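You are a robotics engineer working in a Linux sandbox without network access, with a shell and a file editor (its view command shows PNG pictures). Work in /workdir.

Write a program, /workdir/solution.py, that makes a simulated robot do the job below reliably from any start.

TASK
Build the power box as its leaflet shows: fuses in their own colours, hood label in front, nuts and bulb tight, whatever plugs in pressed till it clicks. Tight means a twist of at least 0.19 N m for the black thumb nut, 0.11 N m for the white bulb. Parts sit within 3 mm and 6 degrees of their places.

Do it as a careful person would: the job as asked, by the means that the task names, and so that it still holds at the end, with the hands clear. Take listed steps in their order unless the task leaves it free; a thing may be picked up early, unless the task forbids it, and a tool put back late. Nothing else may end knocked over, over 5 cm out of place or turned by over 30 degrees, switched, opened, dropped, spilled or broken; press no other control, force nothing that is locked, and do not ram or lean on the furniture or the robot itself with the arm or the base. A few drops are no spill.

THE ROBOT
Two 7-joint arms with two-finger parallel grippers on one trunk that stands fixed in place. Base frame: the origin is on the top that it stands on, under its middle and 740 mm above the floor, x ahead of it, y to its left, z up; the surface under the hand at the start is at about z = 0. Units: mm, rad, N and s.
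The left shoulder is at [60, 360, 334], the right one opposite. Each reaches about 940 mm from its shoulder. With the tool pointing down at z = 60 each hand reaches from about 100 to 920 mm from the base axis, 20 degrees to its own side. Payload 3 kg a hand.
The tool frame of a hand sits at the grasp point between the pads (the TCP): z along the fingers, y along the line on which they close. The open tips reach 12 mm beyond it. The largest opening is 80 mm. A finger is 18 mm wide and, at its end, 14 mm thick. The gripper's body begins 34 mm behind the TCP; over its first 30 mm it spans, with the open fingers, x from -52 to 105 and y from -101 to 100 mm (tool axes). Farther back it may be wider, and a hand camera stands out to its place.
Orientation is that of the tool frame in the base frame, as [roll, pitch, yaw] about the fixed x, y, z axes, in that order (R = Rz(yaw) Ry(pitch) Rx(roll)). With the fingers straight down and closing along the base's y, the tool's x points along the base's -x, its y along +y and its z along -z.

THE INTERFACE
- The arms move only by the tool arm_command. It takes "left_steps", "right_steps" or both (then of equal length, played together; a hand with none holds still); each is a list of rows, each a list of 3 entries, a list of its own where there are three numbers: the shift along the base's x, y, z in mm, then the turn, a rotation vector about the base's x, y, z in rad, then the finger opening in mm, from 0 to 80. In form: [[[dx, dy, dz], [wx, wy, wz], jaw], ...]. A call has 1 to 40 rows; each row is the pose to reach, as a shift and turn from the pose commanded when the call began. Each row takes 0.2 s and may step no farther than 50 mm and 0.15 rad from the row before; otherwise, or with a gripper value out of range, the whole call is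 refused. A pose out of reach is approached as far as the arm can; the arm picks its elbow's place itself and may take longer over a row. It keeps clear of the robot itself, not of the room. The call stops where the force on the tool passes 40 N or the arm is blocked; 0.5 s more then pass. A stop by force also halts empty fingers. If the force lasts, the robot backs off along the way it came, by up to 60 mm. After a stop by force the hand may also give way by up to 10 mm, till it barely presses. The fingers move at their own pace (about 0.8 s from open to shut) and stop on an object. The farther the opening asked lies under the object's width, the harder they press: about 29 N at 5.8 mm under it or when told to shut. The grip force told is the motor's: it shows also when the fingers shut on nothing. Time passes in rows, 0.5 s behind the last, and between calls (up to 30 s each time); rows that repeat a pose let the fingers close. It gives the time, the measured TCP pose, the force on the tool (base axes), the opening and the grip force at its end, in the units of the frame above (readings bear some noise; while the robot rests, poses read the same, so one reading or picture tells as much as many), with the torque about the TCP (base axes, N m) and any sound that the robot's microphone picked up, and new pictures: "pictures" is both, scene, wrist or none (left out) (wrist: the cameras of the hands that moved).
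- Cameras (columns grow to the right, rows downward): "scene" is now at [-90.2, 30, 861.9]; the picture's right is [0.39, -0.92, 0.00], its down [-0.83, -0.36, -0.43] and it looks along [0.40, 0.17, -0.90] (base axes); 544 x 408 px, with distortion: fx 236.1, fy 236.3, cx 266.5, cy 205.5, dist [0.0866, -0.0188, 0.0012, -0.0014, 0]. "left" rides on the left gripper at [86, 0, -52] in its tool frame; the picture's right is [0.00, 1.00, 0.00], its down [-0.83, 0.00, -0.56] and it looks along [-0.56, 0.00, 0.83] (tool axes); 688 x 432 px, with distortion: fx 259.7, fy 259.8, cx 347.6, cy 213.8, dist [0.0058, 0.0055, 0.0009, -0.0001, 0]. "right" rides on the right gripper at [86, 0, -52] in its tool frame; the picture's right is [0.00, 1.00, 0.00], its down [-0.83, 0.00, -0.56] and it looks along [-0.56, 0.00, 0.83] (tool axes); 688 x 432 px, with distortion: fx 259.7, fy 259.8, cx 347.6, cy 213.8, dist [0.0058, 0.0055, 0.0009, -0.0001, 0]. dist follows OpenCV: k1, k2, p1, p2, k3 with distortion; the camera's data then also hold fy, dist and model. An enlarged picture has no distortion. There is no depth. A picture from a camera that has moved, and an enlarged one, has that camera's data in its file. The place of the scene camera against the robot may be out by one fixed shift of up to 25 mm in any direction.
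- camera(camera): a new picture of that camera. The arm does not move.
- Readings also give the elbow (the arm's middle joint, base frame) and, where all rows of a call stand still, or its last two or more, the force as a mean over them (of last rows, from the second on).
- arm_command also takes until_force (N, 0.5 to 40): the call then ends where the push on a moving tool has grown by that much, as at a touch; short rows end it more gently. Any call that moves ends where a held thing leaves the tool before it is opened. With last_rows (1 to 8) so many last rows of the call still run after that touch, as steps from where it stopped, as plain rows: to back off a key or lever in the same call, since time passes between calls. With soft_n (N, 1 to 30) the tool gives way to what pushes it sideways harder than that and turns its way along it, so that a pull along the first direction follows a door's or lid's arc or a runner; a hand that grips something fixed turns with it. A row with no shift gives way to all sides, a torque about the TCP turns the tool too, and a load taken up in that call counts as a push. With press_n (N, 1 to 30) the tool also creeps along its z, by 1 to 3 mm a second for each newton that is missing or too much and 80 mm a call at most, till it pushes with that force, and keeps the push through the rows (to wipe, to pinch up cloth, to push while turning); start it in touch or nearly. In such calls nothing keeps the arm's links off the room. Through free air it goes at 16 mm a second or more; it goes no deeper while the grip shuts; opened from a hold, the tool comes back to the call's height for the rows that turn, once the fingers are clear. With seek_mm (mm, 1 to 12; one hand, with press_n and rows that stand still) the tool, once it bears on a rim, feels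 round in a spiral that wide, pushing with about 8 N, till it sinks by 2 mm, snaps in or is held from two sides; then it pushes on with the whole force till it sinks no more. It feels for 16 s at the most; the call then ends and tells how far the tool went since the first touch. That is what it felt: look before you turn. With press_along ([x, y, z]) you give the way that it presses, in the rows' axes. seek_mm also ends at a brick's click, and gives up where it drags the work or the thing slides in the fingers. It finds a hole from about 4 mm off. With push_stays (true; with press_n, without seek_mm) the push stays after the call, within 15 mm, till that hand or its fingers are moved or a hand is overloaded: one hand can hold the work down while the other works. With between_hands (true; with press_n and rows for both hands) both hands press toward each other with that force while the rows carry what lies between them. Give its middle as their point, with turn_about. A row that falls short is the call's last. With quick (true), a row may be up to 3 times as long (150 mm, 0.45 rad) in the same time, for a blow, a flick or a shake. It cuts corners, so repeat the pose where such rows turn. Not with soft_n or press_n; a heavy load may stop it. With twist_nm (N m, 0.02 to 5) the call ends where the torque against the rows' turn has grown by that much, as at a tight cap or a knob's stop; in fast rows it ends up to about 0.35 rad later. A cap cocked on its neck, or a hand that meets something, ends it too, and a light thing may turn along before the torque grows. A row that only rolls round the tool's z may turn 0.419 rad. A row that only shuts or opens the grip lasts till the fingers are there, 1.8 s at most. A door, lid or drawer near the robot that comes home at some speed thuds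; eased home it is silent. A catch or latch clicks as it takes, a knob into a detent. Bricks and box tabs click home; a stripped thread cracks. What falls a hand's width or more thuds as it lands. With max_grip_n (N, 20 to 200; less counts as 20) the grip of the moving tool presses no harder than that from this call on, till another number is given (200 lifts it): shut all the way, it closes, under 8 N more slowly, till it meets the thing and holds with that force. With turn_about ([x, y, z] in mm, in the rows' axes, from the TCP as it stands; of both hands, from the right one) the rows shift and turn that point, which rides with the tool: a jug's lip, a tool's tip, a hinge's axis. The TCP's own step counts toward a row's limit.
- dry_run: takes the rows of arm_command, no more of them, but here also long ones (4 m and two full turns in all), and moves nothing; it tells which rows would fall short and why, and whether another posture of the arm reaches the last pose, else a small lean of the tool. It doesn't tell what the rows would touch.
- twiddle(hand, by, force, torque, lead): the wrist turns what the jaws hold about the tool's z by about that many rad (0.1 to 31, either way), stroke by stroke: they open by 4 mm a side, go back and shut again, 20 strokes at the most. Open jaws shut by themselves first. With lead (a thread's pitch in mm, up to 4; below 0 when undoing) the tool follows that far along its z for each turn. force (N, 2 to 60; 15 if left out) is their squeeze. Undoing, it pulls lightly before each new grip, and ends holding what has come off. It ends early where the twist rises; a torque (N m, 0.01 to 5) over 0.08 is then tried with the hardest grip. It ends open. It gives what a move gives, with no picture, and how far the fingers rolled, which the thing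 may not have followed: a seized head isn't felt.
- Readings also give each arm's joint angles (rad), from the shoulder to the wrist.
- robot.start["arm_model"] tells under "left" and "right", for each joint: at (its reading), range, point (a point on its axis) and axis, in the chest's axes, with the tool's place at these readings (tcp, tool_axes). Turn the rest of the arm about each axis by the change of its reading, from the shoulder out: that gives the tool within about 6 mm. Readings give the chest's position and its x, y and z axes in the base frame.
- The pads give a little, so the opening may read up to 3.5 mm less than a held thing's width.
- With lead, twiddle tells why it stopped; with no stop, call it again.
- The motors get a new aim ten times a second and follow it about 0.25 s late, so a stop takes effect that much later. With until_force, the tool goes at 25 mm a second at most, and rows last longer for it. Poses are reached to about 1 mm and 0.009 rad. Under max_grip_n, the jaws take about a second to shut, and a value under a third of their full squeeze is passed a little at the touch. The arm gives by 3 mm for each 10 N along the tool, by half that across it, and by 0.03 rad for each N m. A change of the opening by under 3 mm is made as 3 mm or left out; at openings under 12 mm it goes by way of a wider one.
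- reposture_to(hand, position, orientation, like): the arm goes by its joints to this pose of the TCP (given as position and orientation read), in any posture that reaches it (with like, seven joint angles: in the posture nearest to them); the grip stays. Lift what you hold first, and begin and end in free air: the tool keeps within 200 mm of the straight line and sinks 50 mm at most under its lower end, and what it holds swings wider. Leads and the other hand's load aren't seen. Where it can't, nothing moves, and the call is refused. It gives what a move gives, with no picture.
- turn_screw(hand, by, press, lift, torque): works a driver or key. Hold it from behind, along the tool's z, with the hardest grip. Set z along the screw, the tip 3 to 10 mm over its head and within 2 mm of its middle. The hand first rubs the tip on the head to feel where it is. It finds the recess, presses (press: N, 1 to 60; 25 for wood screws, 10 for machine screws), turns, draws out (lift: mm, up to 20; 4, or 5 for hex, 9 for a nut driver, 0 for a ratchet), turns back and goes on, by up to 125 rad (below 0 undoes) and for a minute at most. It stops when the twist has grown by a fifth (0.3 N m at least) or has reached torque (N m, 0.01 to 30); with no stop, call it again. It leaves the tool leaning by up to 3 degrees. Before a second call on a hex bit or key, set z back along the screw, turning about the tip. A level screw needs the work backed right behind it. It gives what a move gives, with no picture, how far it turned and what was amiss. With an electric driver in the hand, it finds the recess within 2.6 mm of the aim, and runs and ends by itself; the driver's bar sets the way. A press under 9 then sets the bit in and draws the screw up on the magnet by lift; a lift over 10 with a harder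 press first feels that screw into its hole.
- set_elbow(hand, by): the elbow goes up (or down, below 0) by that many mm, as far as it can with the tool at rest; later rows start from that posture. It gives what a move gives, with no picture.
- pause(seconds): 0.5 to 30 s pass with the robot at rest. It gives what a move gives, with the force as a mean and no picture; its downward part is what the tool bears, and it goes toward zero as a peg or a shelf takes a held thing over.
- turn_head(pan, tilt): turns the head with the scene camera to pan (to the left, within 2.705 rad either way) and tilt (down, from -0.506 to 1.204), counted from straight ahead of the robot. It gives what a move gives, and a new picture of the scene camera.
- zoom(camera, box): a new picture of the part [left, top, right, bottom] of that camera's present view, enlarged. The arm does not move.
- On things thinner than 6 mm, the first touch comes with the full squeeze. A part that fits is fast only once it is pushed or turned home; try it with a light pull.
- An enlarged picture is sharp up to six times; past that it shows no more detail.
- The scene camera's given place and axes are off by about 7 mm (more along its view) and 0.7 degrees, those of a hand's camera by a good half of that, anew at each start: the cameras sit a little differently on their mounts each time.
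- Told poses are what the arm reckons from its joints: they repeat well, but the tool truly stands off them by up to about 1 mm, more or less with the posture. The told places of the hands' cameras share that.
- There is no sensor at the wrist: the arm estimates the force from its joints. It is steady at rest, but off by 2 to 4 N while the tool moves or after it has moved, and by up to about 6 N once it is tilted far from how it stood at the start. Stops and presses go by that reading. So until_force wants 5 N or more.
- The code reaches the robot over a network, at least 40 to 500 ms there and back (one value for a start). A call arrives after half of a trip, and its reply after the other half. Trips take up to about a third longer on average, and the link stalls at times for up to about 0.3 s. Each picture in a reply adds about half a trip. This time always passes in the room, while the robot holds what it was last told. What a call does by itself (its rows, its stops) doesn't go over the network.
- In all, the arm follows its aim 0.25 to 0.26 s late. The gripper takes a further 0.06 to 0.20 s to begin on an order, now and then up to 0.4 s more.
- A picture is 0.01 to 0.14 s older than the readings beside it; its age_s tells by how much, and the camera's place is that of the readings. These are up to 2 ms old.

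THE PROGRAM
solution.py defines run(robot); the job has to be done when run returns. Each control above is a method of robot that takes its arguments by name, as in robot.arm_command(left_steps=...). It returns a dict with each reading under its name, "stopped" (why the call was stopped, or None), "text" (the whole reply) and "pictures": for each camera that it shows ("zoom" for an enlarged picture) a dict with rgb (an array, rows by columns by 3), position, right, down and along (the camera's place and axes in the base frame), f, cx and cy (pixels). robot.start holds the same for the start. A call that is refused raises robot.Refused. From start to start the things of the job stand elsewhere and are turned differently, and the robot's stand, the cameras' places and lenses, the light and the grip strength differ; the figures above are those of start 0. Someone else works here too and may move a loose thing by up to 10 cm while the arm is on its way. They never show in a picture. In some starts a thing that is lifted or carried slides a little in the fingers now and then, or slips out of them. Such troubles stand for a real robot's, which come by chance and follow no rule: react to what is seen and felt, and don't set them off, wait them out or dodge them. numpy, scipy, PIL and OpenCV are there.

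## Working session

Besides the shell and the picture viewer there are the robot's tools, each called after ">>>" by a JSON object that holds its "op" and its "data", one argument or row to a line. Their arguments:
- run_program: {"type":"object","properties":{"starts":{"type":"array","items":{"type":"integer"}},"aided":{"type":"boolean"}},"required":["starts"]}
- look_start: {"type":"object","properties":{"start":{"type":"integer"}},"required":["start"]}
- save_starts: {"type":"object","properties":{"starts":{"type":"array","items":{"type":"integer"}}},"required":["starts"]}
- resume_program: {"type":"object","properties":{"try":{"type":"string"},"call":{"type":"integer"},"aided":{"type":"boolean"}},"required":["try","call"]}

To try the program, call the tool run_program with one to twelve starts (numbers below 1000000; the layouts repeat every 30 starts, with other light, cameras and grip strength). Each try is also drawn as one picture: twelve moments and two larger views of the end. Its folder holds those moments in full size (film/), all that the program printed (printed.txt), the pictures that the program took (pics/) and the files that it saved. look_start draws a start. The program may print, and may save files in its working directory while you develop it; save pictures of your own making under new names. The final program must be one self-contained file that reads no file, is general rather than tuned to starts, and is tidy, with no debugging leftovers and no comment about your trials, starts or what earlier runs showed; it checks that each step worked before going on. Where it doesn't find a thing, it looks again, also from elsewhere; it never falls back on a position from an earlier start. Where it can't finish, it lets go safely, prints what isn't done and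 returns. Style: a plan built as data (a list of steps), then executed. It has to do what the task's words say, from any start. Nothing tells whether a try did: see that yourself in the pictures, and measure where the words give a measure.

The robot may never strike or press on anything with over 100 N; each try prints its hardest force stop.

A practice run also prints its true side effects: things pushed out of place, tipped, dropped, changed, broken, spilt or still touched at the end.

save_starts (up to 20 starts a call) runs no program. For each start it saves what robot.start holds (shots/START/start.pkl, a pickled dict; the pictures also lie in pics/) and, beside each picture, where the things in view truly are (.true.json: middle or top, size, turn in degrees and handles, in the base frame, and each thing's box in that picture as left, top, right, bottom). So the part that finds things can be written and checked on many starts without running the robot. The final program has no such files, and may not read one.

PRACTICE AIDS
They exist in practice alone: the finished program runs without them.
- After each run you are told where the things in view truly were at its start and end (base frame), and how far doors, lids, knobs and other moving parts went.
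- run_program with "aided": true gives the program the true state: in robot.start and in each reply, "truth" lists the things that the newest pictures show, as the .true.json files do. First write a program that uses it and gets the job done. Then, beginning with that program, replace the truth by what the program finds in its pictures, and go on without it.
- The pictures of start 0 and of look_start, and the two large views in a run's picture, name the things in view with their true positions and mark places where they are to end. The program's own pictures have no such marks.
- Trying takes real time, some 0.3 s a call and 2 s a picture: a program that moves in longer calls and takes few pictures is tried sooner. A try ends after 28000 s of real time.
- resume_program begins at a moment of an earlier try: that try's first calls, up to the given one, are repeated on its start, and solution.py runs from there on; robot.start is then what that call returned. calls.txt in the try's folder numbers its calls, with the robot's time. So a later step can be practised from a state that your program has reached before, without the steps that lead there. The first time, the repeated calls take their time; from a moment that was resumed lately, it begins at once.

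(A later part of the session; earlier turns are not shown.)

View /workdir/dev/v/a.png

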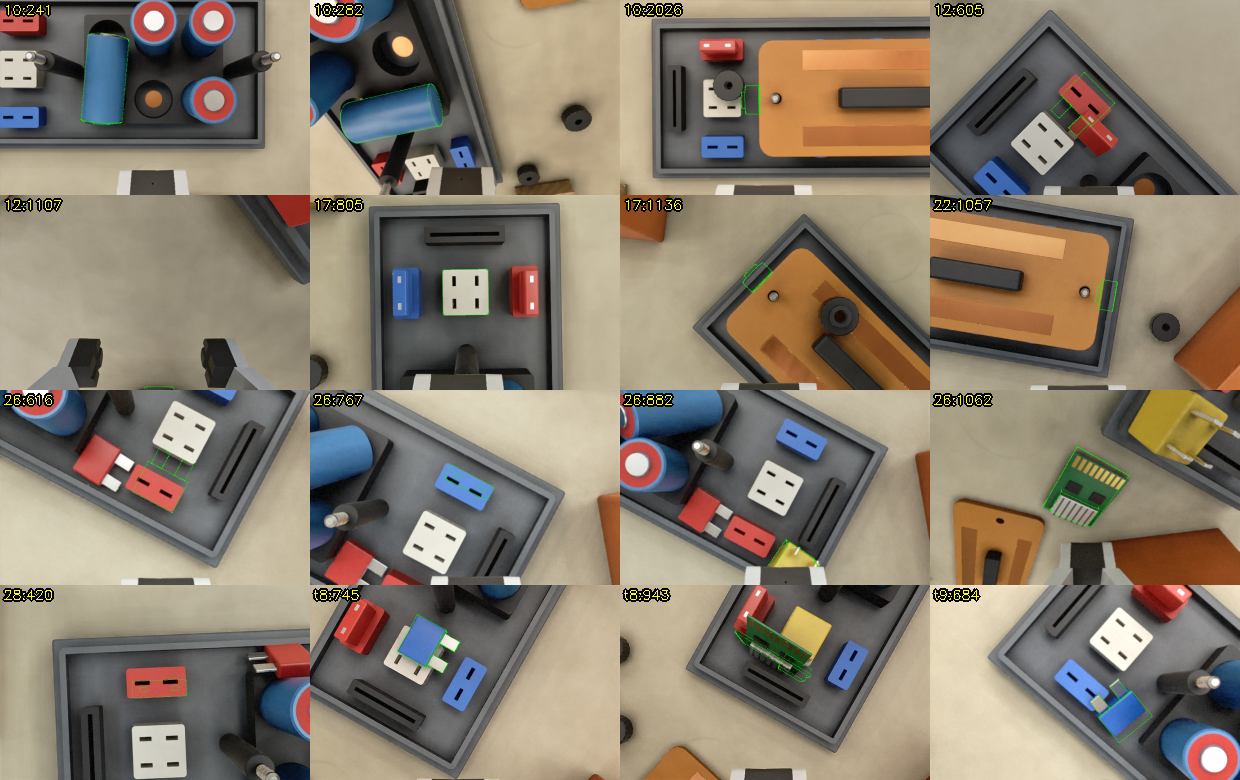

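```bash
cd /workdir; ls; ls src dev; wc -l src/*; cat src/85_lookout.py
```

```text
dev
pics
runs
shots
snap
solution.py
src
src_051
start0
dev:
__pycache__
ba.py
build.sh
ch.json
colstat.py
core.py
ctx.sh
dbg.py
drops.py
e1.py
e2.py
e3.py
e4.py
e5.py
e6.py
e7.py
e8.py
ed.py
exp_parts.py
fingerC.npy
fitc.pkl
fitc.py
fitd.py
go.sh
gox.sh
harness.py
he.json
lab.py
lay
log.txt
m_ch.py
m_f.py
m_f2.py
m_he.py
m_parts.py
mont.py
o1.txt
o2.txt
ortho.py
pano.py
pfit.py
pic.py
plan1.py
pr.py
probe.py
rp.npy
selfc.pkl
selfc.py
selfc2.py
selfc3.pkl
selfc3.py
sn.sh
solution_051.py
span.py
stat.py
t.py
t1.py
t10.py
t11.py
t12.py
t13.py
t14.py
t2.py
t3.py
t4.py
t5.py
t6.py
t7.py
t8.py
t9.py
tags.py
tplan.py
tr.py
tri.py
tsearch.py
v
xl.py

src:
10_geometry.py
20_view.py
30_kinematics.py
40_parts.py
50_search.py
60_room.py
70_arm.py
80_bench.py
85_lookout.py
90_job.py
   252 src/10_geometry.py
   185 src/20_view.py
    94 src/30_kinematics.py
   235 src/40_parts.py
   275 src/50_search.py
   384 src/60_room.py
   270 src/70_arm.py
   146 src/80_bench.py
   169 src/85_lookout.py
   530 src/90_job.py
  2540 total


# ---------------------------------------------------------------------------
# Keeping track of things
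# ---------------------------------------------------------------------------

LARGE_THINGS = [HOOD, CHASSIS, LEAFLET]
SMALL_THINGS = [PLATE, RACK, *[CELL] * len(WELLS), BULB, STAND, RELAY, BOARD, PLUG, RED_FUSE, BLUE_FUSE, NUT, NUT]
LIKELY = 0.33

# Where to look when a thing isn't near its last place: the point on the table and the camera's height.
OUTLOOKS = [((420, 290), 590), ((420, -290), 590), ((170, 0), 400), ((400, 620), 400), ((400, -620), 400), ((560, 0), 400)]


class Lookout(Bench):
    """A bench that finds its things in the hand cameras' pictures."""

    def __init__(self, robot):
        super().__init__(robot)
        self.outline, self.table_colours = None, {}

    def spots(self, margin, spacing=6):
        """Places on the table, at least `margin` from its edges."""
        grid = np.mgrid[-60:900:spacing, -1000:1000:spacing].reshape(2, -1).T
        return grid[within(self.outline, grid, margin)]

    def survey(self):
        """Looks over the whole table with both cameras and finds everything on it."""
        for arm in self.arms:
            arm.glide(arm.tool.shifted((-20, 0, 400 - arm.tool.p[2])))
        tints = [self.first_look(arm, np.array([*point, height])) for arm, (point, height) in zip(self.arms, OUTLOOKS)]
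        self.outline = table_outline(tints)
        self.fixtures, self.things = [MOUNTS, surroundings(self.outline)], []
        for kind in LARGE_THINGS + SMALL_THINGS:
            search = Search(kind, tints, [(t.kind.shape, t.frame) for t in self.things if not t.lost])
            find = search.near(self.spots(60 if kind in LARGE_THINGS else 15))
            self.things.append(Thing(kind, find.frame, lost=find.likeness < LIKELY))
            for t in tints:
                t.explain(kind.solids if find.likeness > LIKELY else [], find.frame)
                if kind is LARGE_THINGS[-1]:
                    t.confine(self.outline)
        self.things = [t for t in self.things if t.kind.grips or t.kind in LARGE_THINGS or not t.lost]
        for arm in self.arms:
            arm.choose_parking(self.first(CHASSIS).corners)

    def first_look(self, arm, eye):
        """Finds how an arm's camera sits, and takes its view of the table."""
        for shift in (0, 40, -40):
            tool = arm.facing(eye + shift * X, eye * (1, 1, 0), 0)
            for way in self.ways(arm, [tool], 0, 80).values():
                self.travel(way)
            if arm.calibrate():
                break
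        view = arm.panorama(3)
        self.table_colours[arm] = table_colour(view)
        return self.tints(arm, view, None)

    def tints(self, arm, view, sought):
        """The colours in a view that the known things don't account for, apart from the one that is sought."""
        tints = Tints(view, self.table_colours[arm])
        if sought and not sought.lost:
            tints.reserve(sought.corners)
        tints.explain(MOUNTS.solids + COLUMNS, Frame())
        if sought:
            for thing in self.things:
                if sought not in (thing, thing.carrier) and not thing.lost:
                    tints.explain(thing.kind.solids, thing.frame)
            tints.confine(self.outline)
        return tints

    def screens(self, thing):
        """The things that may hide part of this one."""
        return [(t.kind.shape, t.frame) for t in self.things if t.is_near(thing, 150) and not t.lost]

    def fit(self, thing, views, cov):
        return fit_edges([(thing.kind.shape, view) for view in views], thing.frame, cov, self.screens(thing))

    def refit(self, thing, views, *covs):
        """Corrects a thing's pose, with the first doubt that lets it fit about as well as any; tells whether it does."""
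        fits = [self.fit(thing, views, cov) for cov in covs]
        fit = next(fit for fit in fits if fit.support > max(other.support for other in fits) - 0.06)
        if fit.support > 0.4:
            thing.put(fit.frame, thing.carrier)
        return fit.support > 0.4

    def is_credible(self, thing, find, caution=0):
        """Whether a find looks enough like the thing, and doesn't float."""
        skin = find.frame(thing.kind.skin)
        return find.likeness > LIKELY + caution and (skin[:, 2] - self.relief(thing).heights(skin, 9)).min() < 12

    def check_neighbours(self, arm, thing, view):
        """Corrects the poses of the things around one; any that is gone is lost, with all that stood in it."""
        for other in self.things:
            cov = doubt((3, 3, 1), (0.3, 0.3, 1 + 60 / other.kind.radius))
            if not other.is_near(thing, 30) or other.carrier or other.lost or other.kind is LEAFLET or self.refit(other, [view], cov):
                continue
            fit = self.fit(other, [arm.look(other.corners)], cov)
            if fit.support < 0.15 and fit.shown > 40:
                for gone in [other, *filter(other.bears, self.things)]:
                    gone.lose(gone.frame)
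                raise Setback(f"the {other.kind.name} isn't where it was")

    def examine(self, arm, thing):
        """Makes sure from near by that a thing lies as was thought, and corrects its pose and its neighbours'."""
        kind, view = thing.kind, arm.look(thing.corners, 50)
        self.check_neighbours(arm, thing, view)
        spots = np.mgrid[-30:31:5, -30:31:5].reshape(2, -1).T + thing.middle[:2]
        search = Search(kind, [self.tints(arm, view, thing)], self.screens(thing))
        cov = doubt((3, 3, thing.height_doubt), (1, 1, 1 + 60 / kind.radius), pivot=thing.middle - thing.frame.p)
        thought = search.settled(thing.frame)
        bonus = 0.02 + usualness(kind, kind.resting(0, 0, thought.R)) - usualness(kind, thought)
        find = search.near(spots, [(thought, cov, bonus)], 1)
        if kind.subtle and kind.alike(thing.frame, kind.twin_of(find.frame), 12, 15):
            find.frame = kind.twin_of(find.frame)
        as_thought = kind.alike(thing.frame, find.frame, 12, 15)
        if kind.radius > 60:
            found = as_thought and find.support > 0.55 - 0.1 * len(thing.ghosts)
        else:
            found = self.is_credible(thing, find, 0.1) or as_thought and (find.likeness > LIKELY or find.support > 0.5)
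        if not found:
            thing.ghosts.append(thing.frame)
            thing.lose(thing.frame)
            raise arm.failure(arm.tool, f"the {kind.name} isn't where it was")
        thing.put(kind.nearest(find.frame, thing.frame))
        if not as_thought:
            raise Setback(f"the {kind.name} lies otherwise than was thought")
        return view

    def tell_from_twin(self, thing, view):
        """Looks from very near whether a thing is the other way round than was thought."""
        thought = self.fit(thing, [view], doubt(1, 1))
        twin = fit_edges([(thing.kind.shape, view)], thing.kind.twin_of(thought.frame), doubt(0.4, 0.4), self.screens(thing))
        if twin.support > thought.support + 0.04:
            thing.put(thing.kind.twin_of(thing.frame))
            raise Setback(f"the {thing.kind.name} is turned otherwise than was thought")

    def overlook(self, point, height, tried):
        """Takes a camera to a new place over a point of the table; returns its arm."""
        target, ways = np.array([*point, 0]), []
        eyes = [target + (dx, dy, height) for dx, dy in itertools.product((0, -130, 130), repeat=2)]
        prices = [np.linalg.norm((eye - target)[:2]) / 100 + 5 * any(np.linalg.norm(eye - other) < 100 for other in tried) for eye in eyes]
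        for arm in [arm for arm in self.arms if arm.load] or self.arms:
            tools = [arm.facing(eye, target, bearing) for eye in eyes for bearing in range(0, 360, 45)]
            ways += self.ways(arm, tools, np.repeat(prices, 8) + 2 * arm.parked, arm.jaw).values()
        way = easiest(ways)
        if way:
            self.go(way)
            tried.append(way.tool(way.arm.camera.p))
        return way and way.arm

    def relocate(self, thing):
        """Looks for a lost thing, first around its last place and then all over the table."""
        kind, last, tried = thing.kind, thing.middle[:2], []
        spots = self.spots(15)
        near = spots[np.linalg.norm(spots - last, axis=1) < 200]
        outlooks = sorted(OUTLOOKS, key=lambda outlook: np.linalg.norm(outlook[0] - last) - outlook[1])
        for (point, height), region in [*[((last, 260 + kind.radius), near)] * 2, *((outlook, spots) for outlook in outlooks)]:
            arm = len(region) and self.overlook(point, height, tried)
            if not arm:
                continue
            tints = self.tints(arm, arm.panorama(2 if height < 500 else 3), thing)
            for ghost in thing.ghosts[:-1]:
                tints.explain(kind.solids, ghost)
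            others = [(t.kind.shape, t.frame) for t in self.things if thing not in (t, t.carrier) and not t.lost]
            find = Search(kind, [tints], others).near(region)
            if self.is_credible(thing, find):
                return thing.put(find.frame)
        thing.ghosts, thing.searches = [], thing.searches + 1
        raise Setback(f"the {kind.name} is nowhere to be seen")
```

```bash
cd /workdir; cat src/90_job.py
```

```text
# ---------------------------------------------------------------------------
# Handling parts
# ---------------------------------------------------------------------------

TIPS = 11.3
DETOUR = 2.5
REST_AREAS = [(430, 0), (400, 200), (400, -200), (280, 0), (480, 400), (480, -400)]
MEETINGS = [(x, y, z) for x in (400, 490) for y in (0, 130, -130) for z in (190, 280)]
APART = 150
TUG = 10


def touching(point, yaw, pitch):
    """The tool pose in which the shut fingers, at a lean, come down on a point."""
    R = about(Z, yaw) @ about(Y, 180 + pitch)
    return Frame(point - R @ (-7 * np.sign(R[2, 0]) * bool(pitch), 0, TIPS), R)


class Handler(Lookout):
    """A lookout that takes things up, puts them down and pushes on them."""

    def reach_for(self, thing, way):
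        """Brings the open fingers around a thing, steering by the camera."""
        arm, kind, hold = way.arm, thing.kind, thing.frame.inv @ way.tool
        self.go(way, HOVER)
        views = [] if thing.carrier else [self.examine(arm, thing)]
        if views and not self.room(arm, thing).fits_hand(*stacked([thing.frame @ hold]), way.jaw, 1, 0)[0]:
            raise arm.failure(way.tool, f"there is too little room at the {kind.name}")
        for height, shift in ((HOVER, 2), (22, 1))[len(views):]:
            arm.move(Frame([*(thing.frame @ hold).p[:2], arm.tool.p[2]], (thing.frame @ hold).R))
            arm.move((thing.frame @ hold).raised(height))
            views.append(arm.look(thing.corners))
            cov = doubt((shift, shift, min(shift, thing.height_doubt)), (0.5, 0.5, 1), pivot=thing.middle - thing.frame.p)
            if kind.subtle:
                self.tell_from_twin(thing, views[-1])
            if not self.refit(thing, views, cov):
                thing.lose(thing.frame)
                raise arm.failure(way.tool, f"the {kind.name} doesn't show as it should")
        arm.close_in((thing.frame @ hold).raised(22), thing.frame @ hold)

    def take(self, thing, way):
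        arm, holder = way.arm, next((other for other in self.things if other.kind is RACK and other.bears(thing)), None)
        self.reach_for(thing, way)
        hold = arm.tool
        if not arm.grasp(thing):
            thing.lose(thing.frame)
            raise arm.failure(way.tool, f"the fingers didn't get hold of the {thing.kind.name}")
        if holder and self.comes_along(arm, holder):
            arm.move(hold)
            self.release(arm)
            arm.failures.append(hold)
            raise Jam(f"the {thing.kind.name} is stuck in the {holder.kind.name}")
        arm.move(hold.raised(HOVER))
        self.check_hold(arm, 0.5)

    def comes_along(self, arm, holder):
        """Lifts the load a little and looks whether its holder has risen with it."""
        arm.move(arm.tool.raised(TUG))
        pairs, pivot = [(holder.kind.shape, arm.look(arm.load.corners, 60))], arm.load.frame.p - holder.frame.p
        stayed, rose = (fit_edges(pairs, holder.frame.raised(rise), doubt(1, (tilt, tilt, 1), pivot=pivot), self.screens(holder))
                        for rise, tilt in ((0, 0.3), (TUG, 2)))
        return rose.support > max(0.45, stayed.support + 0.1)

    def check_hold(self, arm, shift=0.12):
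        """Sees how the load sits in the fingers, in which it may have slid."""
        thing, R, pivot = arm.load, arm.tool.R, arm.tool.p - arm.load.frame.p
        spreads = (shift, 2 * shift), ((0.8, 0.4, 0.8), (1, 2, 1)), ((3, 0.6, 4), (2, 9, 2))
        return self.refit(thing, [arm.look(thing.corners)], *(doubt(*spread, R, pivot) for spread in spreads))

    def release(self, arm, carrier=None):
        """Opens the fingers and lifts them clear."""
        arm.load.put(arm.load.frame, carrier)
        arm.let_loose()
        arm.move(arm.tool.raised(HOVER - 10))

    def way_to_leave(self, arm, frame, rise=HOVER):
        """The easiest way to bring the load to a pose as it is held now."""
        return easiest(Stop(arm.holds, frame, {arm: self.room(arm)}, rise).all_ways())

    def approaches(self, arm, tools, jaw):
        """For each tool pose that an arm can come at along its axis, by its index: the ways to it and to a little short of it."""
        near, far = (self.ways(arm, [tool @ behind(mm) for tool in tools], 0, jaw) for mm in (0, APART))
        return {i: (near[i], far[i]) for i in near if i in far and np.abs(near[i].q - far[i].q).max() < 0.9}

    def meeting(self, giver, holds, jaws):
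        """Where two hands can have these holds in the air: the giver's way there, and the taker's to a little short of it."""
        a, b = (hold.R[:, 2] for hold in holds)
        across, ahead = unit(a - b), unit(np.cross(a - b, holds[0].R[:, 0] / 100 - a - b))
        R = about(Z, 180 * (giver.side == "left")) @ [ahead, across, np.cross(ahead, across)]
        frames = [Frame(place, about(Y, -lean) @ about(X, roll) @ R) @ Frame(-holds[0].p)
                  for place in MEETINGS for lean in range(-30, 91, 30) for roll in (0, 20, -20)]
        give, take = (self.approaches(arm, [frame @ hold for frame in frames], jaw)
                      for arm, hold, jaw in zip((giver, self.other(giver)), holds, jaws))
        good = sorted(give.keys() & take.keys(), key=lambda i: sum(way.cost for way in give[i] + take[i]) + frames[i].p[2] / 100)
        return good and (give[good[0]][0], take[good[0]][1])

    def hand_over(self, give, start):
        """Passes the load to the other hand, given the ways to their meeting."""
        giver, taker, thing = give.arm, start.arm, give.arm.load
        hold = (give.tool @ thing.local).inv @ start.tool @ behind(-APART)
        self.go(give)
        if not self.check_hold(giver) or not hands_clear((giver.tool, thing.frame @ hold), (giver.opening + JAW_ROOM - 1, start.jaw - 1)):
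            raise taker.failure(start.tool, f"the {thing.kind.name} had shifted in the fingers")
        self.travel(start)
        try:
            taker.move(thing.frame @ hold @ behind(30))
            view = taker.look(thing.corners)
            view.screens += [*giver.fingers(), (PALM, giver.tool)]
            self.refit(thing, [view], doubt(1.2, 0.7))
            taker.close_in(thing.frame @ hold @ behind(30), thing.frame @ hold)
            if not taker.grasp(thing):
                raise taker.failure(taker.tool, f"the other hand didn't get hold of the {thing.kind.name}")
            giver.let_loose()
        finally:
            empty = taker if giver.load else giver
            empty.move(empty.tool @ behind(APART))
        self.check_hold(taker, 0.5)

    def pass_on(self, arm, goal):
        """Gives a load that can't go to the goal's stops to the other hand, or else puts it aside; returns the cost of the way in."""
        holds, end = arm.holds, goal(1)
        for _, i, j, leave in itertools.islice(exchanges(holds, np.zeros(1), end, self.other(arm)), 6):
            ways = self.meeting(arm, (holds.frame(i), end.holds.frame(j)), (holds.jaw[i], end.holds.jaw[j]))
            if ways:
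                self.hand_over(*ways)
                return leave.cost
        self.put_aside(arm, goal)
        return 0

    def rests(self, thing):
        """Poses in which a thing could be put down on free parts of the table, each with a price."""
        kind, relief, spots = thing.kind, self.relief(thing), self.spots(70 + thing.kind.radius / 2, 25)
        upright = [np.eye(3)]
        lying = [R for k, R in enumerate(kind.lying) if k == 0 or abs(R[2] @ thing.frame.R[2]) > 0.95 > -R[2, 2]]
        for stances, level, price in ((upright[kind.shaky:] + lying, 0, 0), (upright, 3, 20), ([thing.frame.R], 7, 30)):
            turns = [about(Z, yaw) @ R for R in stances for yaw in range(0, 360, 30) if R[2, 2] != 1 or yaw < 360 / kind.symmetry]
            for middle, R in itertools.product(REST_AREAS, turns):
                skins = kind.resting(0, 0, R)(kind.skin[::3]) + np.c_[spots, np.zeros(len(spots))][:, None]
                free = np.array([~relief.heights(skins, margin).any(1) for margin in (16, 40, 62, 110)])
                merit = np.where(free[0], free.sum(0) - np.linalg.norm(spots - middle, axis=1) / 70, -np.inf)
                if np.isfinite(merit.max()):
                    yield kind.resting(*spots[merit.argmax()], R, level), price

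    def set_down(self, way):
        """Puts the load on the table, where the way ends."""
        arm, thing = way.arm, way.arm.load
        rest = way.tool @ thing.local
        self.go(way, HOVER)
        sure = self.check_hold(arm)
        goal = rest @ thing.local.inv if sure and thing.kind.alike(way.tool @ thing.local, rest, 5, 5) else way.tool
        arm.feel(goal.raised(-3 - thing.kind.lowest(rest)), 3)
        if arm.tool.p[2] > goal.p[2] + 6:
            self.fixtures.append(Kind("obstacle", [block(*thing.middle[:2], 70, 70, 0, arm.tool.p[2] - goal.p[2], None)], None))
            arm.move(goal.raised(HOVER))
            raise Setback(f"something is in the way of the {thing.kind.name}")
        self.release(arm)
        thing.put(thing.kind.resting(*thing.middle[:2], rest.R))
        if not self.refit(thing, [arm.look(thing.corners, 20)], doubt((3, 3, 0.7), (1, 1, 3))):
            thing.lose(thing.frame)

    def put_aside(self, arm, goal=None):
        """Puts the load on the table, if possible so that it can be carried on to the goal's stops from there."""
        thing, rooms, best = arm.load, self.rooms(arm.load), (np.inf, None)
        for count, (rest, price) in enumerate(self.rests(thing)):
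            way = price < best[0] and self.way_to_leave(arm, rest)
            if way and way.cost + price < best[0]:
                onward = best_transfer(stops(thing.kind, rest, rooms), goal, best[0] - way.cost).cost if goal and not price else 0
                best = min(best, (way.cost + price + min(onward, 15), way), key=lambda option: option[0])
            if best[0] < 4 + count / 3:
                break
        if best[1] is None:
            raise Setback(f"there is no place to put the {thing.kind.name} down")
        self.set_down(best[1])

    def detour(self, thing, start, goal, bound):
        """The first half of the cheapest way to the goal by a place on the table, at the cost of the whole.

        A place well toward the table's middle, where both hands can get at the thing, will do without a known way on."""
        rooms, best = self.rooms(thing), Transfer()
        for count, rest in enumerate(rest for rest, price in self.rests(thing) if not price):
            between, limit = stops(thing.kind, rest, rooms), min(bound, best.cost) - DETOUR
            first = best_transfer(start, between, limit)
            if first.take:
                gain = np.linalg.norm(thing.middle[:2] - REST_AREAS[0]) - np.linalg.norm(rest.p[:2] - REST_AREAS[0])
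                cost = first.cost + min(best_transfer(between, goal, limit - first.cost).cost, 40 if gain > 120 else np.inf) + DETOUR
                best = min(best, Transfer(cost, first.take, first.leave), key=lambda transfer: transfer.cost)
            if min(bound, best.cost) < 8 + count / 2:
                break
        return best

    def way_to_touch(self, thing):
        leans = list(itertools.product(range(0, 360, 15), (0, 20, -20, 40, -40)))
        tools, prices = [touching(thing.top, *lean) for lean in leans], [abs(pitch) / 10 for _, pitch in leans]
        return easiest([way for arm in self.arms for way in self.ways(arm, tools, prices, 0, thing, HOVER).values()])

    def touch(self, thing):
        """Brings the shut fingers down on top of a thing; returns their arm."""
        way = self.way_to_touch(thing)
        if way is None:
            thing.lose(thing.frame)
            raise Setback(f"the {thing.kind.name} is out of reach")
        arm, planned = way.arm, thing.top
        self.go(way, HOVER)
        if not thing.carrier:
            self.examine(arm, thing)
        self.refit(thing, [arm.look(thing.corners)], doubt(1.5, 1))
        goal = way.tool.shifted(thing.top - planned)
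        arm.move(goal.raised(12))
        arm.feel(goal.raised(-6), 3)
        return arm

    def free(self, thing):
        """Slides a thing that the fingers can't get around to where there is more room."""
        def crowding(shift):
            stop = Stop(thing.kind.holds[1], thing.frame.shifted(shift), rooms)
            return min(stop.family_costs(arm).min() for arm in rooms)

        arm, rooms = self.touch(thing), self.rooms(thing)
        room, skin, shares = rooms[arm], thing.frame(thing.kind.skin), np.linspace(0.15, 1, 7)[:, None]
        shifts = [length * about(Z, bearing)[:, 0] for length in (30, 55) for bearing in range(0, 360, 30)]
        shifts = [shift for shift in shifts if room.over(skin + (shares * shift)[:, None], 1.5, -3).all()
                  and np.isfinite(room.crowding(arm.tool.p + shares * shift, np.tile(arm.tool.R, (7, 1, 1)), 0)).all()]
        if shifts:
            shift = min(shifts, key=crowding)
            arm.press(6, rows=2)
            arm.press(6, shift[:2], rows=14)
            thing.put(thing.frame.shifted(shift))
        else:
            arm.failures += [arm.tool] * 2
        arm.move(arm.tool.raised(HOVER))
        self.examine(arm, thing)


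# ---------------------------------------------------------------------------
# The job
# ---------------------------------------------------------------------------

@dataclass(frozen=True)
class Step:
    """One part goes into its seat in the host's frame; `mouth` mm above the seat it meets the rim.

    It may have to click home, or be screwed down a thread of some `pitch` with the pads `squeeze` mm under its width.
    One that `covers` its host hides it from the camera on the way."""
    name: str
    part: Kind
    host: Kind
    seat: Frame
    mouth: float
    clicks: bool = False
    pitch: float = 0
    squeeze: float = 0
    covers: bool = False

    @property
    def rise(self):
        """How far above its seat the part is clear of the host."""
        return max(HOVER, self.host.shape.corners[:, 2].max() + 15 - self.seat.p[2])


PLAN = [
    *(Step(f"cell {k + 1} into its well", CELL, CHASSIS, flat(x, y, 14), 18) for k, (x, y) in enumerate(WELLS)),
    Step("red fuse into the red holder", RED_FUSE, CHASSIS, flat(78, -42, 18), 12, clicks=True),
    Step("blue fuse into the blue holder", BLUE_FUSE, CHASSIS, flat(78, 42, 18), 12, clicks=True),
    Step("relay into its socket", RELAY, CHASSIS, flat(78, 0, 18), 12, clicks=True),
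    Step("charger board into its slot", BOARD, CHASSIS, flat(119.1, 0, 14), 16, clicks=True),
    Step("contact plate over the studs", PLATE, CHASSIS, flat(-40, 0, 82), 18.5),
    *(Step(f"thumb nut {k + 1} onto its stud", NUT, CHASSIS, flat(x, 0, 88), 12.5, pitch=1, squeeze=10)
      for k, x in enumerate(STUDS)),
    Step("hood on, label in front", HOOD, CHASSIS, flat(0, 0, 14), 8, clicks=True, covers=True),
    Step("plug into MAIN", PLUG, HOOD, flat(92, 0, 107), 14.5, clicks=True),
    Step("bulb into LAMP", BULB, HOOD, flat(-92, 0, 108), 16.5, pitch=3, squeeze=4.5)]

PUSHES = (16, 24, 30, 30)
TIGHT = 0.22  # N m: more than either thread needs, as the wrist's reading is noisy
MOVES_PER_STEP = 40


class Builder(Handler):
    """Carries out steps, each move chosen from how things stand; `expected` is what the next way in should cost."""

    def __init__(self, robot):
        super().__init__(robot)
        self.built, self.clicked, self.expected = [], [], 0

    def seat(self, step):
        return self.first(step.host).frame @ step.seat

    def goal(self, step, thing):
        return stops(step.part, self.seat(step), self.rooms(thing), step.rise)

    def sits(self, step, thing, proud=0):
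        """Whether a thing is in the step's seat, or at most `proud` mm straight above it."""
        seat = self.seat(step)
        return step.part.alike(seat.raised(np.clip((thing.frame.p - seat.p)[2], 0, proud)), thing.frame, 2.8, 6)

    def carry_out(self, step):
        """Works at a step until it is done; tells whether it is."""
        moves = 0
        while moves < MOVES_PER_STEP:
            try:
                if self.advance(step):
                    return True
                moves += 1
            except Setback as setback:
                print(f"{step.name}: {setback}")
                moves += setback.toll
        return False

    def advance(self, step):
        """Makes the next move toward a step; tells whether that has finished it."""
        if not self.things:
            self.survey()
        host = self.first(step.host)
        spare = [thing for thing in self.things if thing.kind is step.part and thing not in self.built]
        for thing in self.things:
            if thing.lost and (thing in (host, *spare) or not thing.searches):
                self.find_again(step, thing)
        thing = next((thing for thing in spare if thing.carrier), None)
        if thing is None:
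            self.fetch(step, list(filter(host.is_under, spare)) or spare)
        elif thing.carrier is host:
            self.finish(step, thing)
        else:
            self.deliver(step, thing)
        return thing in self.built

    def find_again(self, step, thing):
        """Looks for a lost thing; a part that was lost over its seat may have dropped into it."""
        seat, is_part = self.seat(step), thing.kind is step.part
        arm = is_part and np.linalg.norm((thing.middle - seat.p)[:2]) < 40 and self.overlook(seat.p[:2], seat.p[2] + 230, [])
        if arm:
            thing.put(seat.raised(step.mouth / 4))
            with suppress(Setback):
                self.examine(arm, thing)
        if thing.lost:
            self.relocate(thing)
        if is_part and self.sits(step, thing, step.mouth - 2):
            thing.put(thing.frame, self.first(step.host))

    def fetch(self, step, spare):
        """Takes up the handiest spare part; one that can't go straight to its seat is put down where it can."""
        options, bound = [], np.inf
        for thing in sorted(spare, key=lambda thing: np.linalg.norm(thing.middle - self.seat(step).p)):
            ends = stops(step.part, thing.frame, self.rooms(thing)), self.goal(step, thing)
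            options.append((best_transfer(*ends, bound), thing, ends))
            bound = min(bound, options[-1][0].cost)
            if bound < 3:
                break
        direct, thing, ends = min(options, key=lambda option: option[0].cost)
        around = self.detour(thing, *ends, direct.cost) if direct.cost > 10 else Transfer()
        across = best_exchange(ends[0](1), ends[1](1)) if min(direct.cost, around.cost) > 16 else Transfer()
        plan, self.expected = min(direct, around, across, key=lambda transfer: transfer.cost), 10
        nudge = plan.take and plan.take.cost > 10 and self.way_to_touch(thing)
        if plan.take is None or nudge and nudge.cost + 10 < plan.take.cost:
            self.free(thing)
        elif plan is around:
            rest = plan.leave.tool @ plan.take.tool.inv @ thing.frame
            self.take(thing, plan.take)
            way = self.way_to_leave(plan.take.arm, rest)
            self.set_down(way) if way else self.put_aside(plan.take.arm, ends[1])
        elif plan is across:
            self.take(thing, plan.take)
            self.expected = self.pass_on(plan.take.arm, ends[1])
        else:
            self.expected = plan.leave.cost
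            if step.covers:
                self.go(plan.leave, HOVER)
                self.check_host(plan.leave.arm, self.first(step.host))
            self.take(thing, plan.take)

    def check_host(self, arm, host):
        spreads = ((2, 2, 1), (0.3, 0.3, 0.7)), ((12, 12, 1.5), (0.3, 0.3, 5))
        if not self.refit(host, [arm.look(host.corners)], *(doubt(*spread) for spread in spreads)):
            host.lose(host.frame)
            raise arm.failure(arm.tool, f"the {host.kind.name} isn't where it was")

    def deliver(self, step, thing):
        """Brings the part in the hand into its seat, and presses it home unless it is to be screwed."""
        arm, host = thing.carrier, self.first(step.host)
        way = self.way_to_leave(arm, self.seat(step), step.rise)
        if way is None or way.cost > self.expected + 15:
            self.expected = self.pass_on(arm, self.goal(step, thing))
            return
        seat = host.frame.inv @ way.tool @ thing.local
        self.go(way, step.rise)
        if not self.check_hold(arm):
            self.put_aside(arm, self.goal(step, thing))
            raise Setback(f"the {step.part.name} had shifted in the fingers")
        if not step.covers:
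            self.check_host(arm, host)
        tool = host.frame @ seat @ thing.local.inv
        if not (tool.is_near(way.tool, 15, 6) and self.room(arm).fits_hand(*stacked([tool]), way.jaw, 1, 0)[0]):
            raise Setback("the way in isn't as planned")
        arm.clicked = False
        if not self.enter(step, arm, host, seat):
            arm.failures.append(way.tool)
            self.put_aside(arm, self.goal(step, thing))
            if step.part.subtle and not thing.lost:
                thing.put(step.part.twin_of(thing.frame))
            raise Setback(f"the {step.part.name} didn't go in")
        if not step.pitch:
            self.push_home(step, arm, thing, host.frame @ seat @ thing.local.inv)
        self.release(arm, host)
        self.inspect(step, arm, thing)

    def enter(self, step, arm, host, seat):
        """Lowers the load past the rim of its seat, feeling for the way in if need be; tells whether it is in."""
        def above(height):
            return (host.frame @ seat).raised(height) @ arm.load.local.inv

        def is_under(height):
            return arm.tool.p[2] < above(height).p[2]

        arm.move(above(step.rise))
        for seek in (0, 3, 5):
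            if arm.feel(above(step.mouth + 3), 10, 8) and not is_under(step.mouth + 5):
                break
            if not step.covers:
                place = host.frame @ seat
                self.refit(host, [arm.look(place(step.part.shape.corners))],
                           doubt((1, 1, 0.5), (0.2, 0.2, 0.3), pivot=place.p - host.frame.p))
            arm.settle(above(step.mouth + 2.5))
            arm.feel(above(-2))
            if seek and not is_under(step.mouth - 2):
                arm.press(10, seek_mm=seek)
            if is_under(step.mouth - 2):
                return True
            arm.move(arm.tool.raised(5))
            self.check_hold(arm)
        return False

    def push_home(self, step, arm, thing, over):
        """Pushes down, harder and harder until the click if there is one, keeping the tool over a pose."""
        for force in PUSHES if step.clicks else (8,):
            if not arm.clicked and (step.clicks or arm.tool.p[2] > over.p[2] + 2.5):
                arm.press(force, np.clip(over.p - arm.tool.p, -1, 1)[:2])
        if arm.clicked:
            self.clicked.append(thing)

    def inspect(self, step, arm, thing):
        """Looks whether a part that the fingers have just left is in its seat, or at least on the way in."""
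        host = self.first(step.host)
        if thing in self.clicked:
            return thing.put(step.part.nearest(self.seat(step), thing.frame), host)
        self.refit(host, [arm.look(host.corners)], doubt((1.5, 1.5, 0.5), (0.2, 0.2, 0.6)))
        if not self.refit(thing, [arm.look(thing.corners)], doubt(0.7, 0.7), doubt(2.5, 3)):
            thing.lose(thing.frame)
        elif not self.sits(step, thing, step.mouth - 2):
            thing.put(thing.frame)

    def finish(self, step, thing):
        """Screws a part down or pushes it home where that is still to do, and makes sure that it sits."""
        tight = step.pitch and self.screw(step, thing)
        if tight and not thing.lost:
            thing.put(self.seat(step).raised((thing.frame.p - self.seat(step).p)[2]), self.first(step.host))
        if not step.pitch and thing not in self.clicked and (step.clicks or not self.sits(step, thing)):
            arm = self.touch(thing)
            arm.clicked = False
            self.push_home(step, arm, thing, arm.tool.raised(-step.mouth))
            arm.move(arm.tool.raised(HOVER))
            self.inspect(step, arm, thing)
        if thing.lost or not self.sits(step, thing):
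            if not step.pitch:
                thing.local, thing.carrier = thing.frame, None
            raise Setback(f"the {step.part.name} doesn't sit as it should")
        if step.pitch and not tight:
            raise Setback(f"the {step.part.name} didn't get tight")
        thing.put(step.part.nearest(self.seat(step), thing.frame), thing.carrier)
        self.built.append(thing)

    def screw(self, step, thing):
        """Turns a part down its thread from straight above, stroke by stroke; tells whether it got tight."""
        seat, rooms = self.seat(step), self.rooms(thing)
        ways = Stop(step.part.holds[0], Frame((*thing.middle[:2], seat.p[2] + 3), seat.R), rooms).all_ways()
        cost, stroke, way = min((sweep(way, rooms[way.arm]) for way in ways), key=lambda option: option[0], default=(np.inf, 0, None))
        if not np.isfinite(cost):
            raise Setback(f"there is no room to turn the {step.part.name}")
        self.reach_for(thing, way)
        arm, grip, start = way.arm, way.jaw - JAW_ROOM - step.squeeze, way.arm.tool
        idle, tight, failures = [], False, len(arm.failures)
        for _ in range(int(2 * np.pi * ((thing.frame.p - seat.p)[2] / step.pitch + 4) / stroke)):
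            idle.append(arm.twist)
            resisted = arm.roll(stroke, grip, twist_nm=TIGHT + 0.03) or arm.twist - np.mean(idle) > TIGHT - 0.05
            arm.roll_back(start, way.jaw)
            if resisted:
                twists = sorted((arm.roll(0.1, grip), arm.twist)[1] for _ in range(6))
                arm.roll_back(start, way.jaw)
                tight = np.mean(twists[3:]) - np.mean([*idle, arm.twist]) > TIGHT
            if tight or len(arm.failures) > failures:
                break
        arm.move(arm.tool.raised(HOVER))
        if tight:
            thing.put(thing.frame.raised((seat.p - thing.frame.p)[2]), thing.carrier)
        self.inspect(step, arm, thing)
        return tight

    def let_go(self):
        """Leaves both hands empty and clear of everything."""
        for arm, _ in itertools.product(self.arms, range(3)):
            try:
                if arm.load:
                    self.put_aside(arm)
            except Setback as setback:
                print(f"letting go: {setback}")
        for arm in self.arms:
            if not arm.parked and not arm.load:
                arm.glide(arm.tool.raised(HOVER))


def sweep(way, room):
    """The cost and the angle of the best clockwise stroke from a way's pose, and that way."""
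    chain, angles = way.arm.chain, np.radians(np.arange(15, 166, 15))
    q = way.q + np.outer(angles, np.eye(7)[6]) * (chain.forward(way.q[None])[3][0, 6] @ way.tool.R[:, 2])
    tools = [way.tool @ Frame(R=turn(angle * Z)) for angle in angles]
    costs = room.crowding(*stacked(tools), way.jaw) + [way.arm.reluctance(tool) for tool in tools]
    costs = np.maximum.accumulate(np.where(chain.margin(q) > 0.08, costs + chain.strain(q)[0], np.inf)) + 8 / angles
    return way.effort + costs[2:].min(), angles[2:][costs[2:].argmin()], way


def run(robot):
    builder, todo = Builder(robot), list(PLAN)
    try:
        while todo and builder.carry_out(todo[0]):
            print(f"done: {todo.pop(0).name}")
    finally:
        builder.let_go()
        for step in todo:
            print(f"NOT DONE: {step.name}")
```

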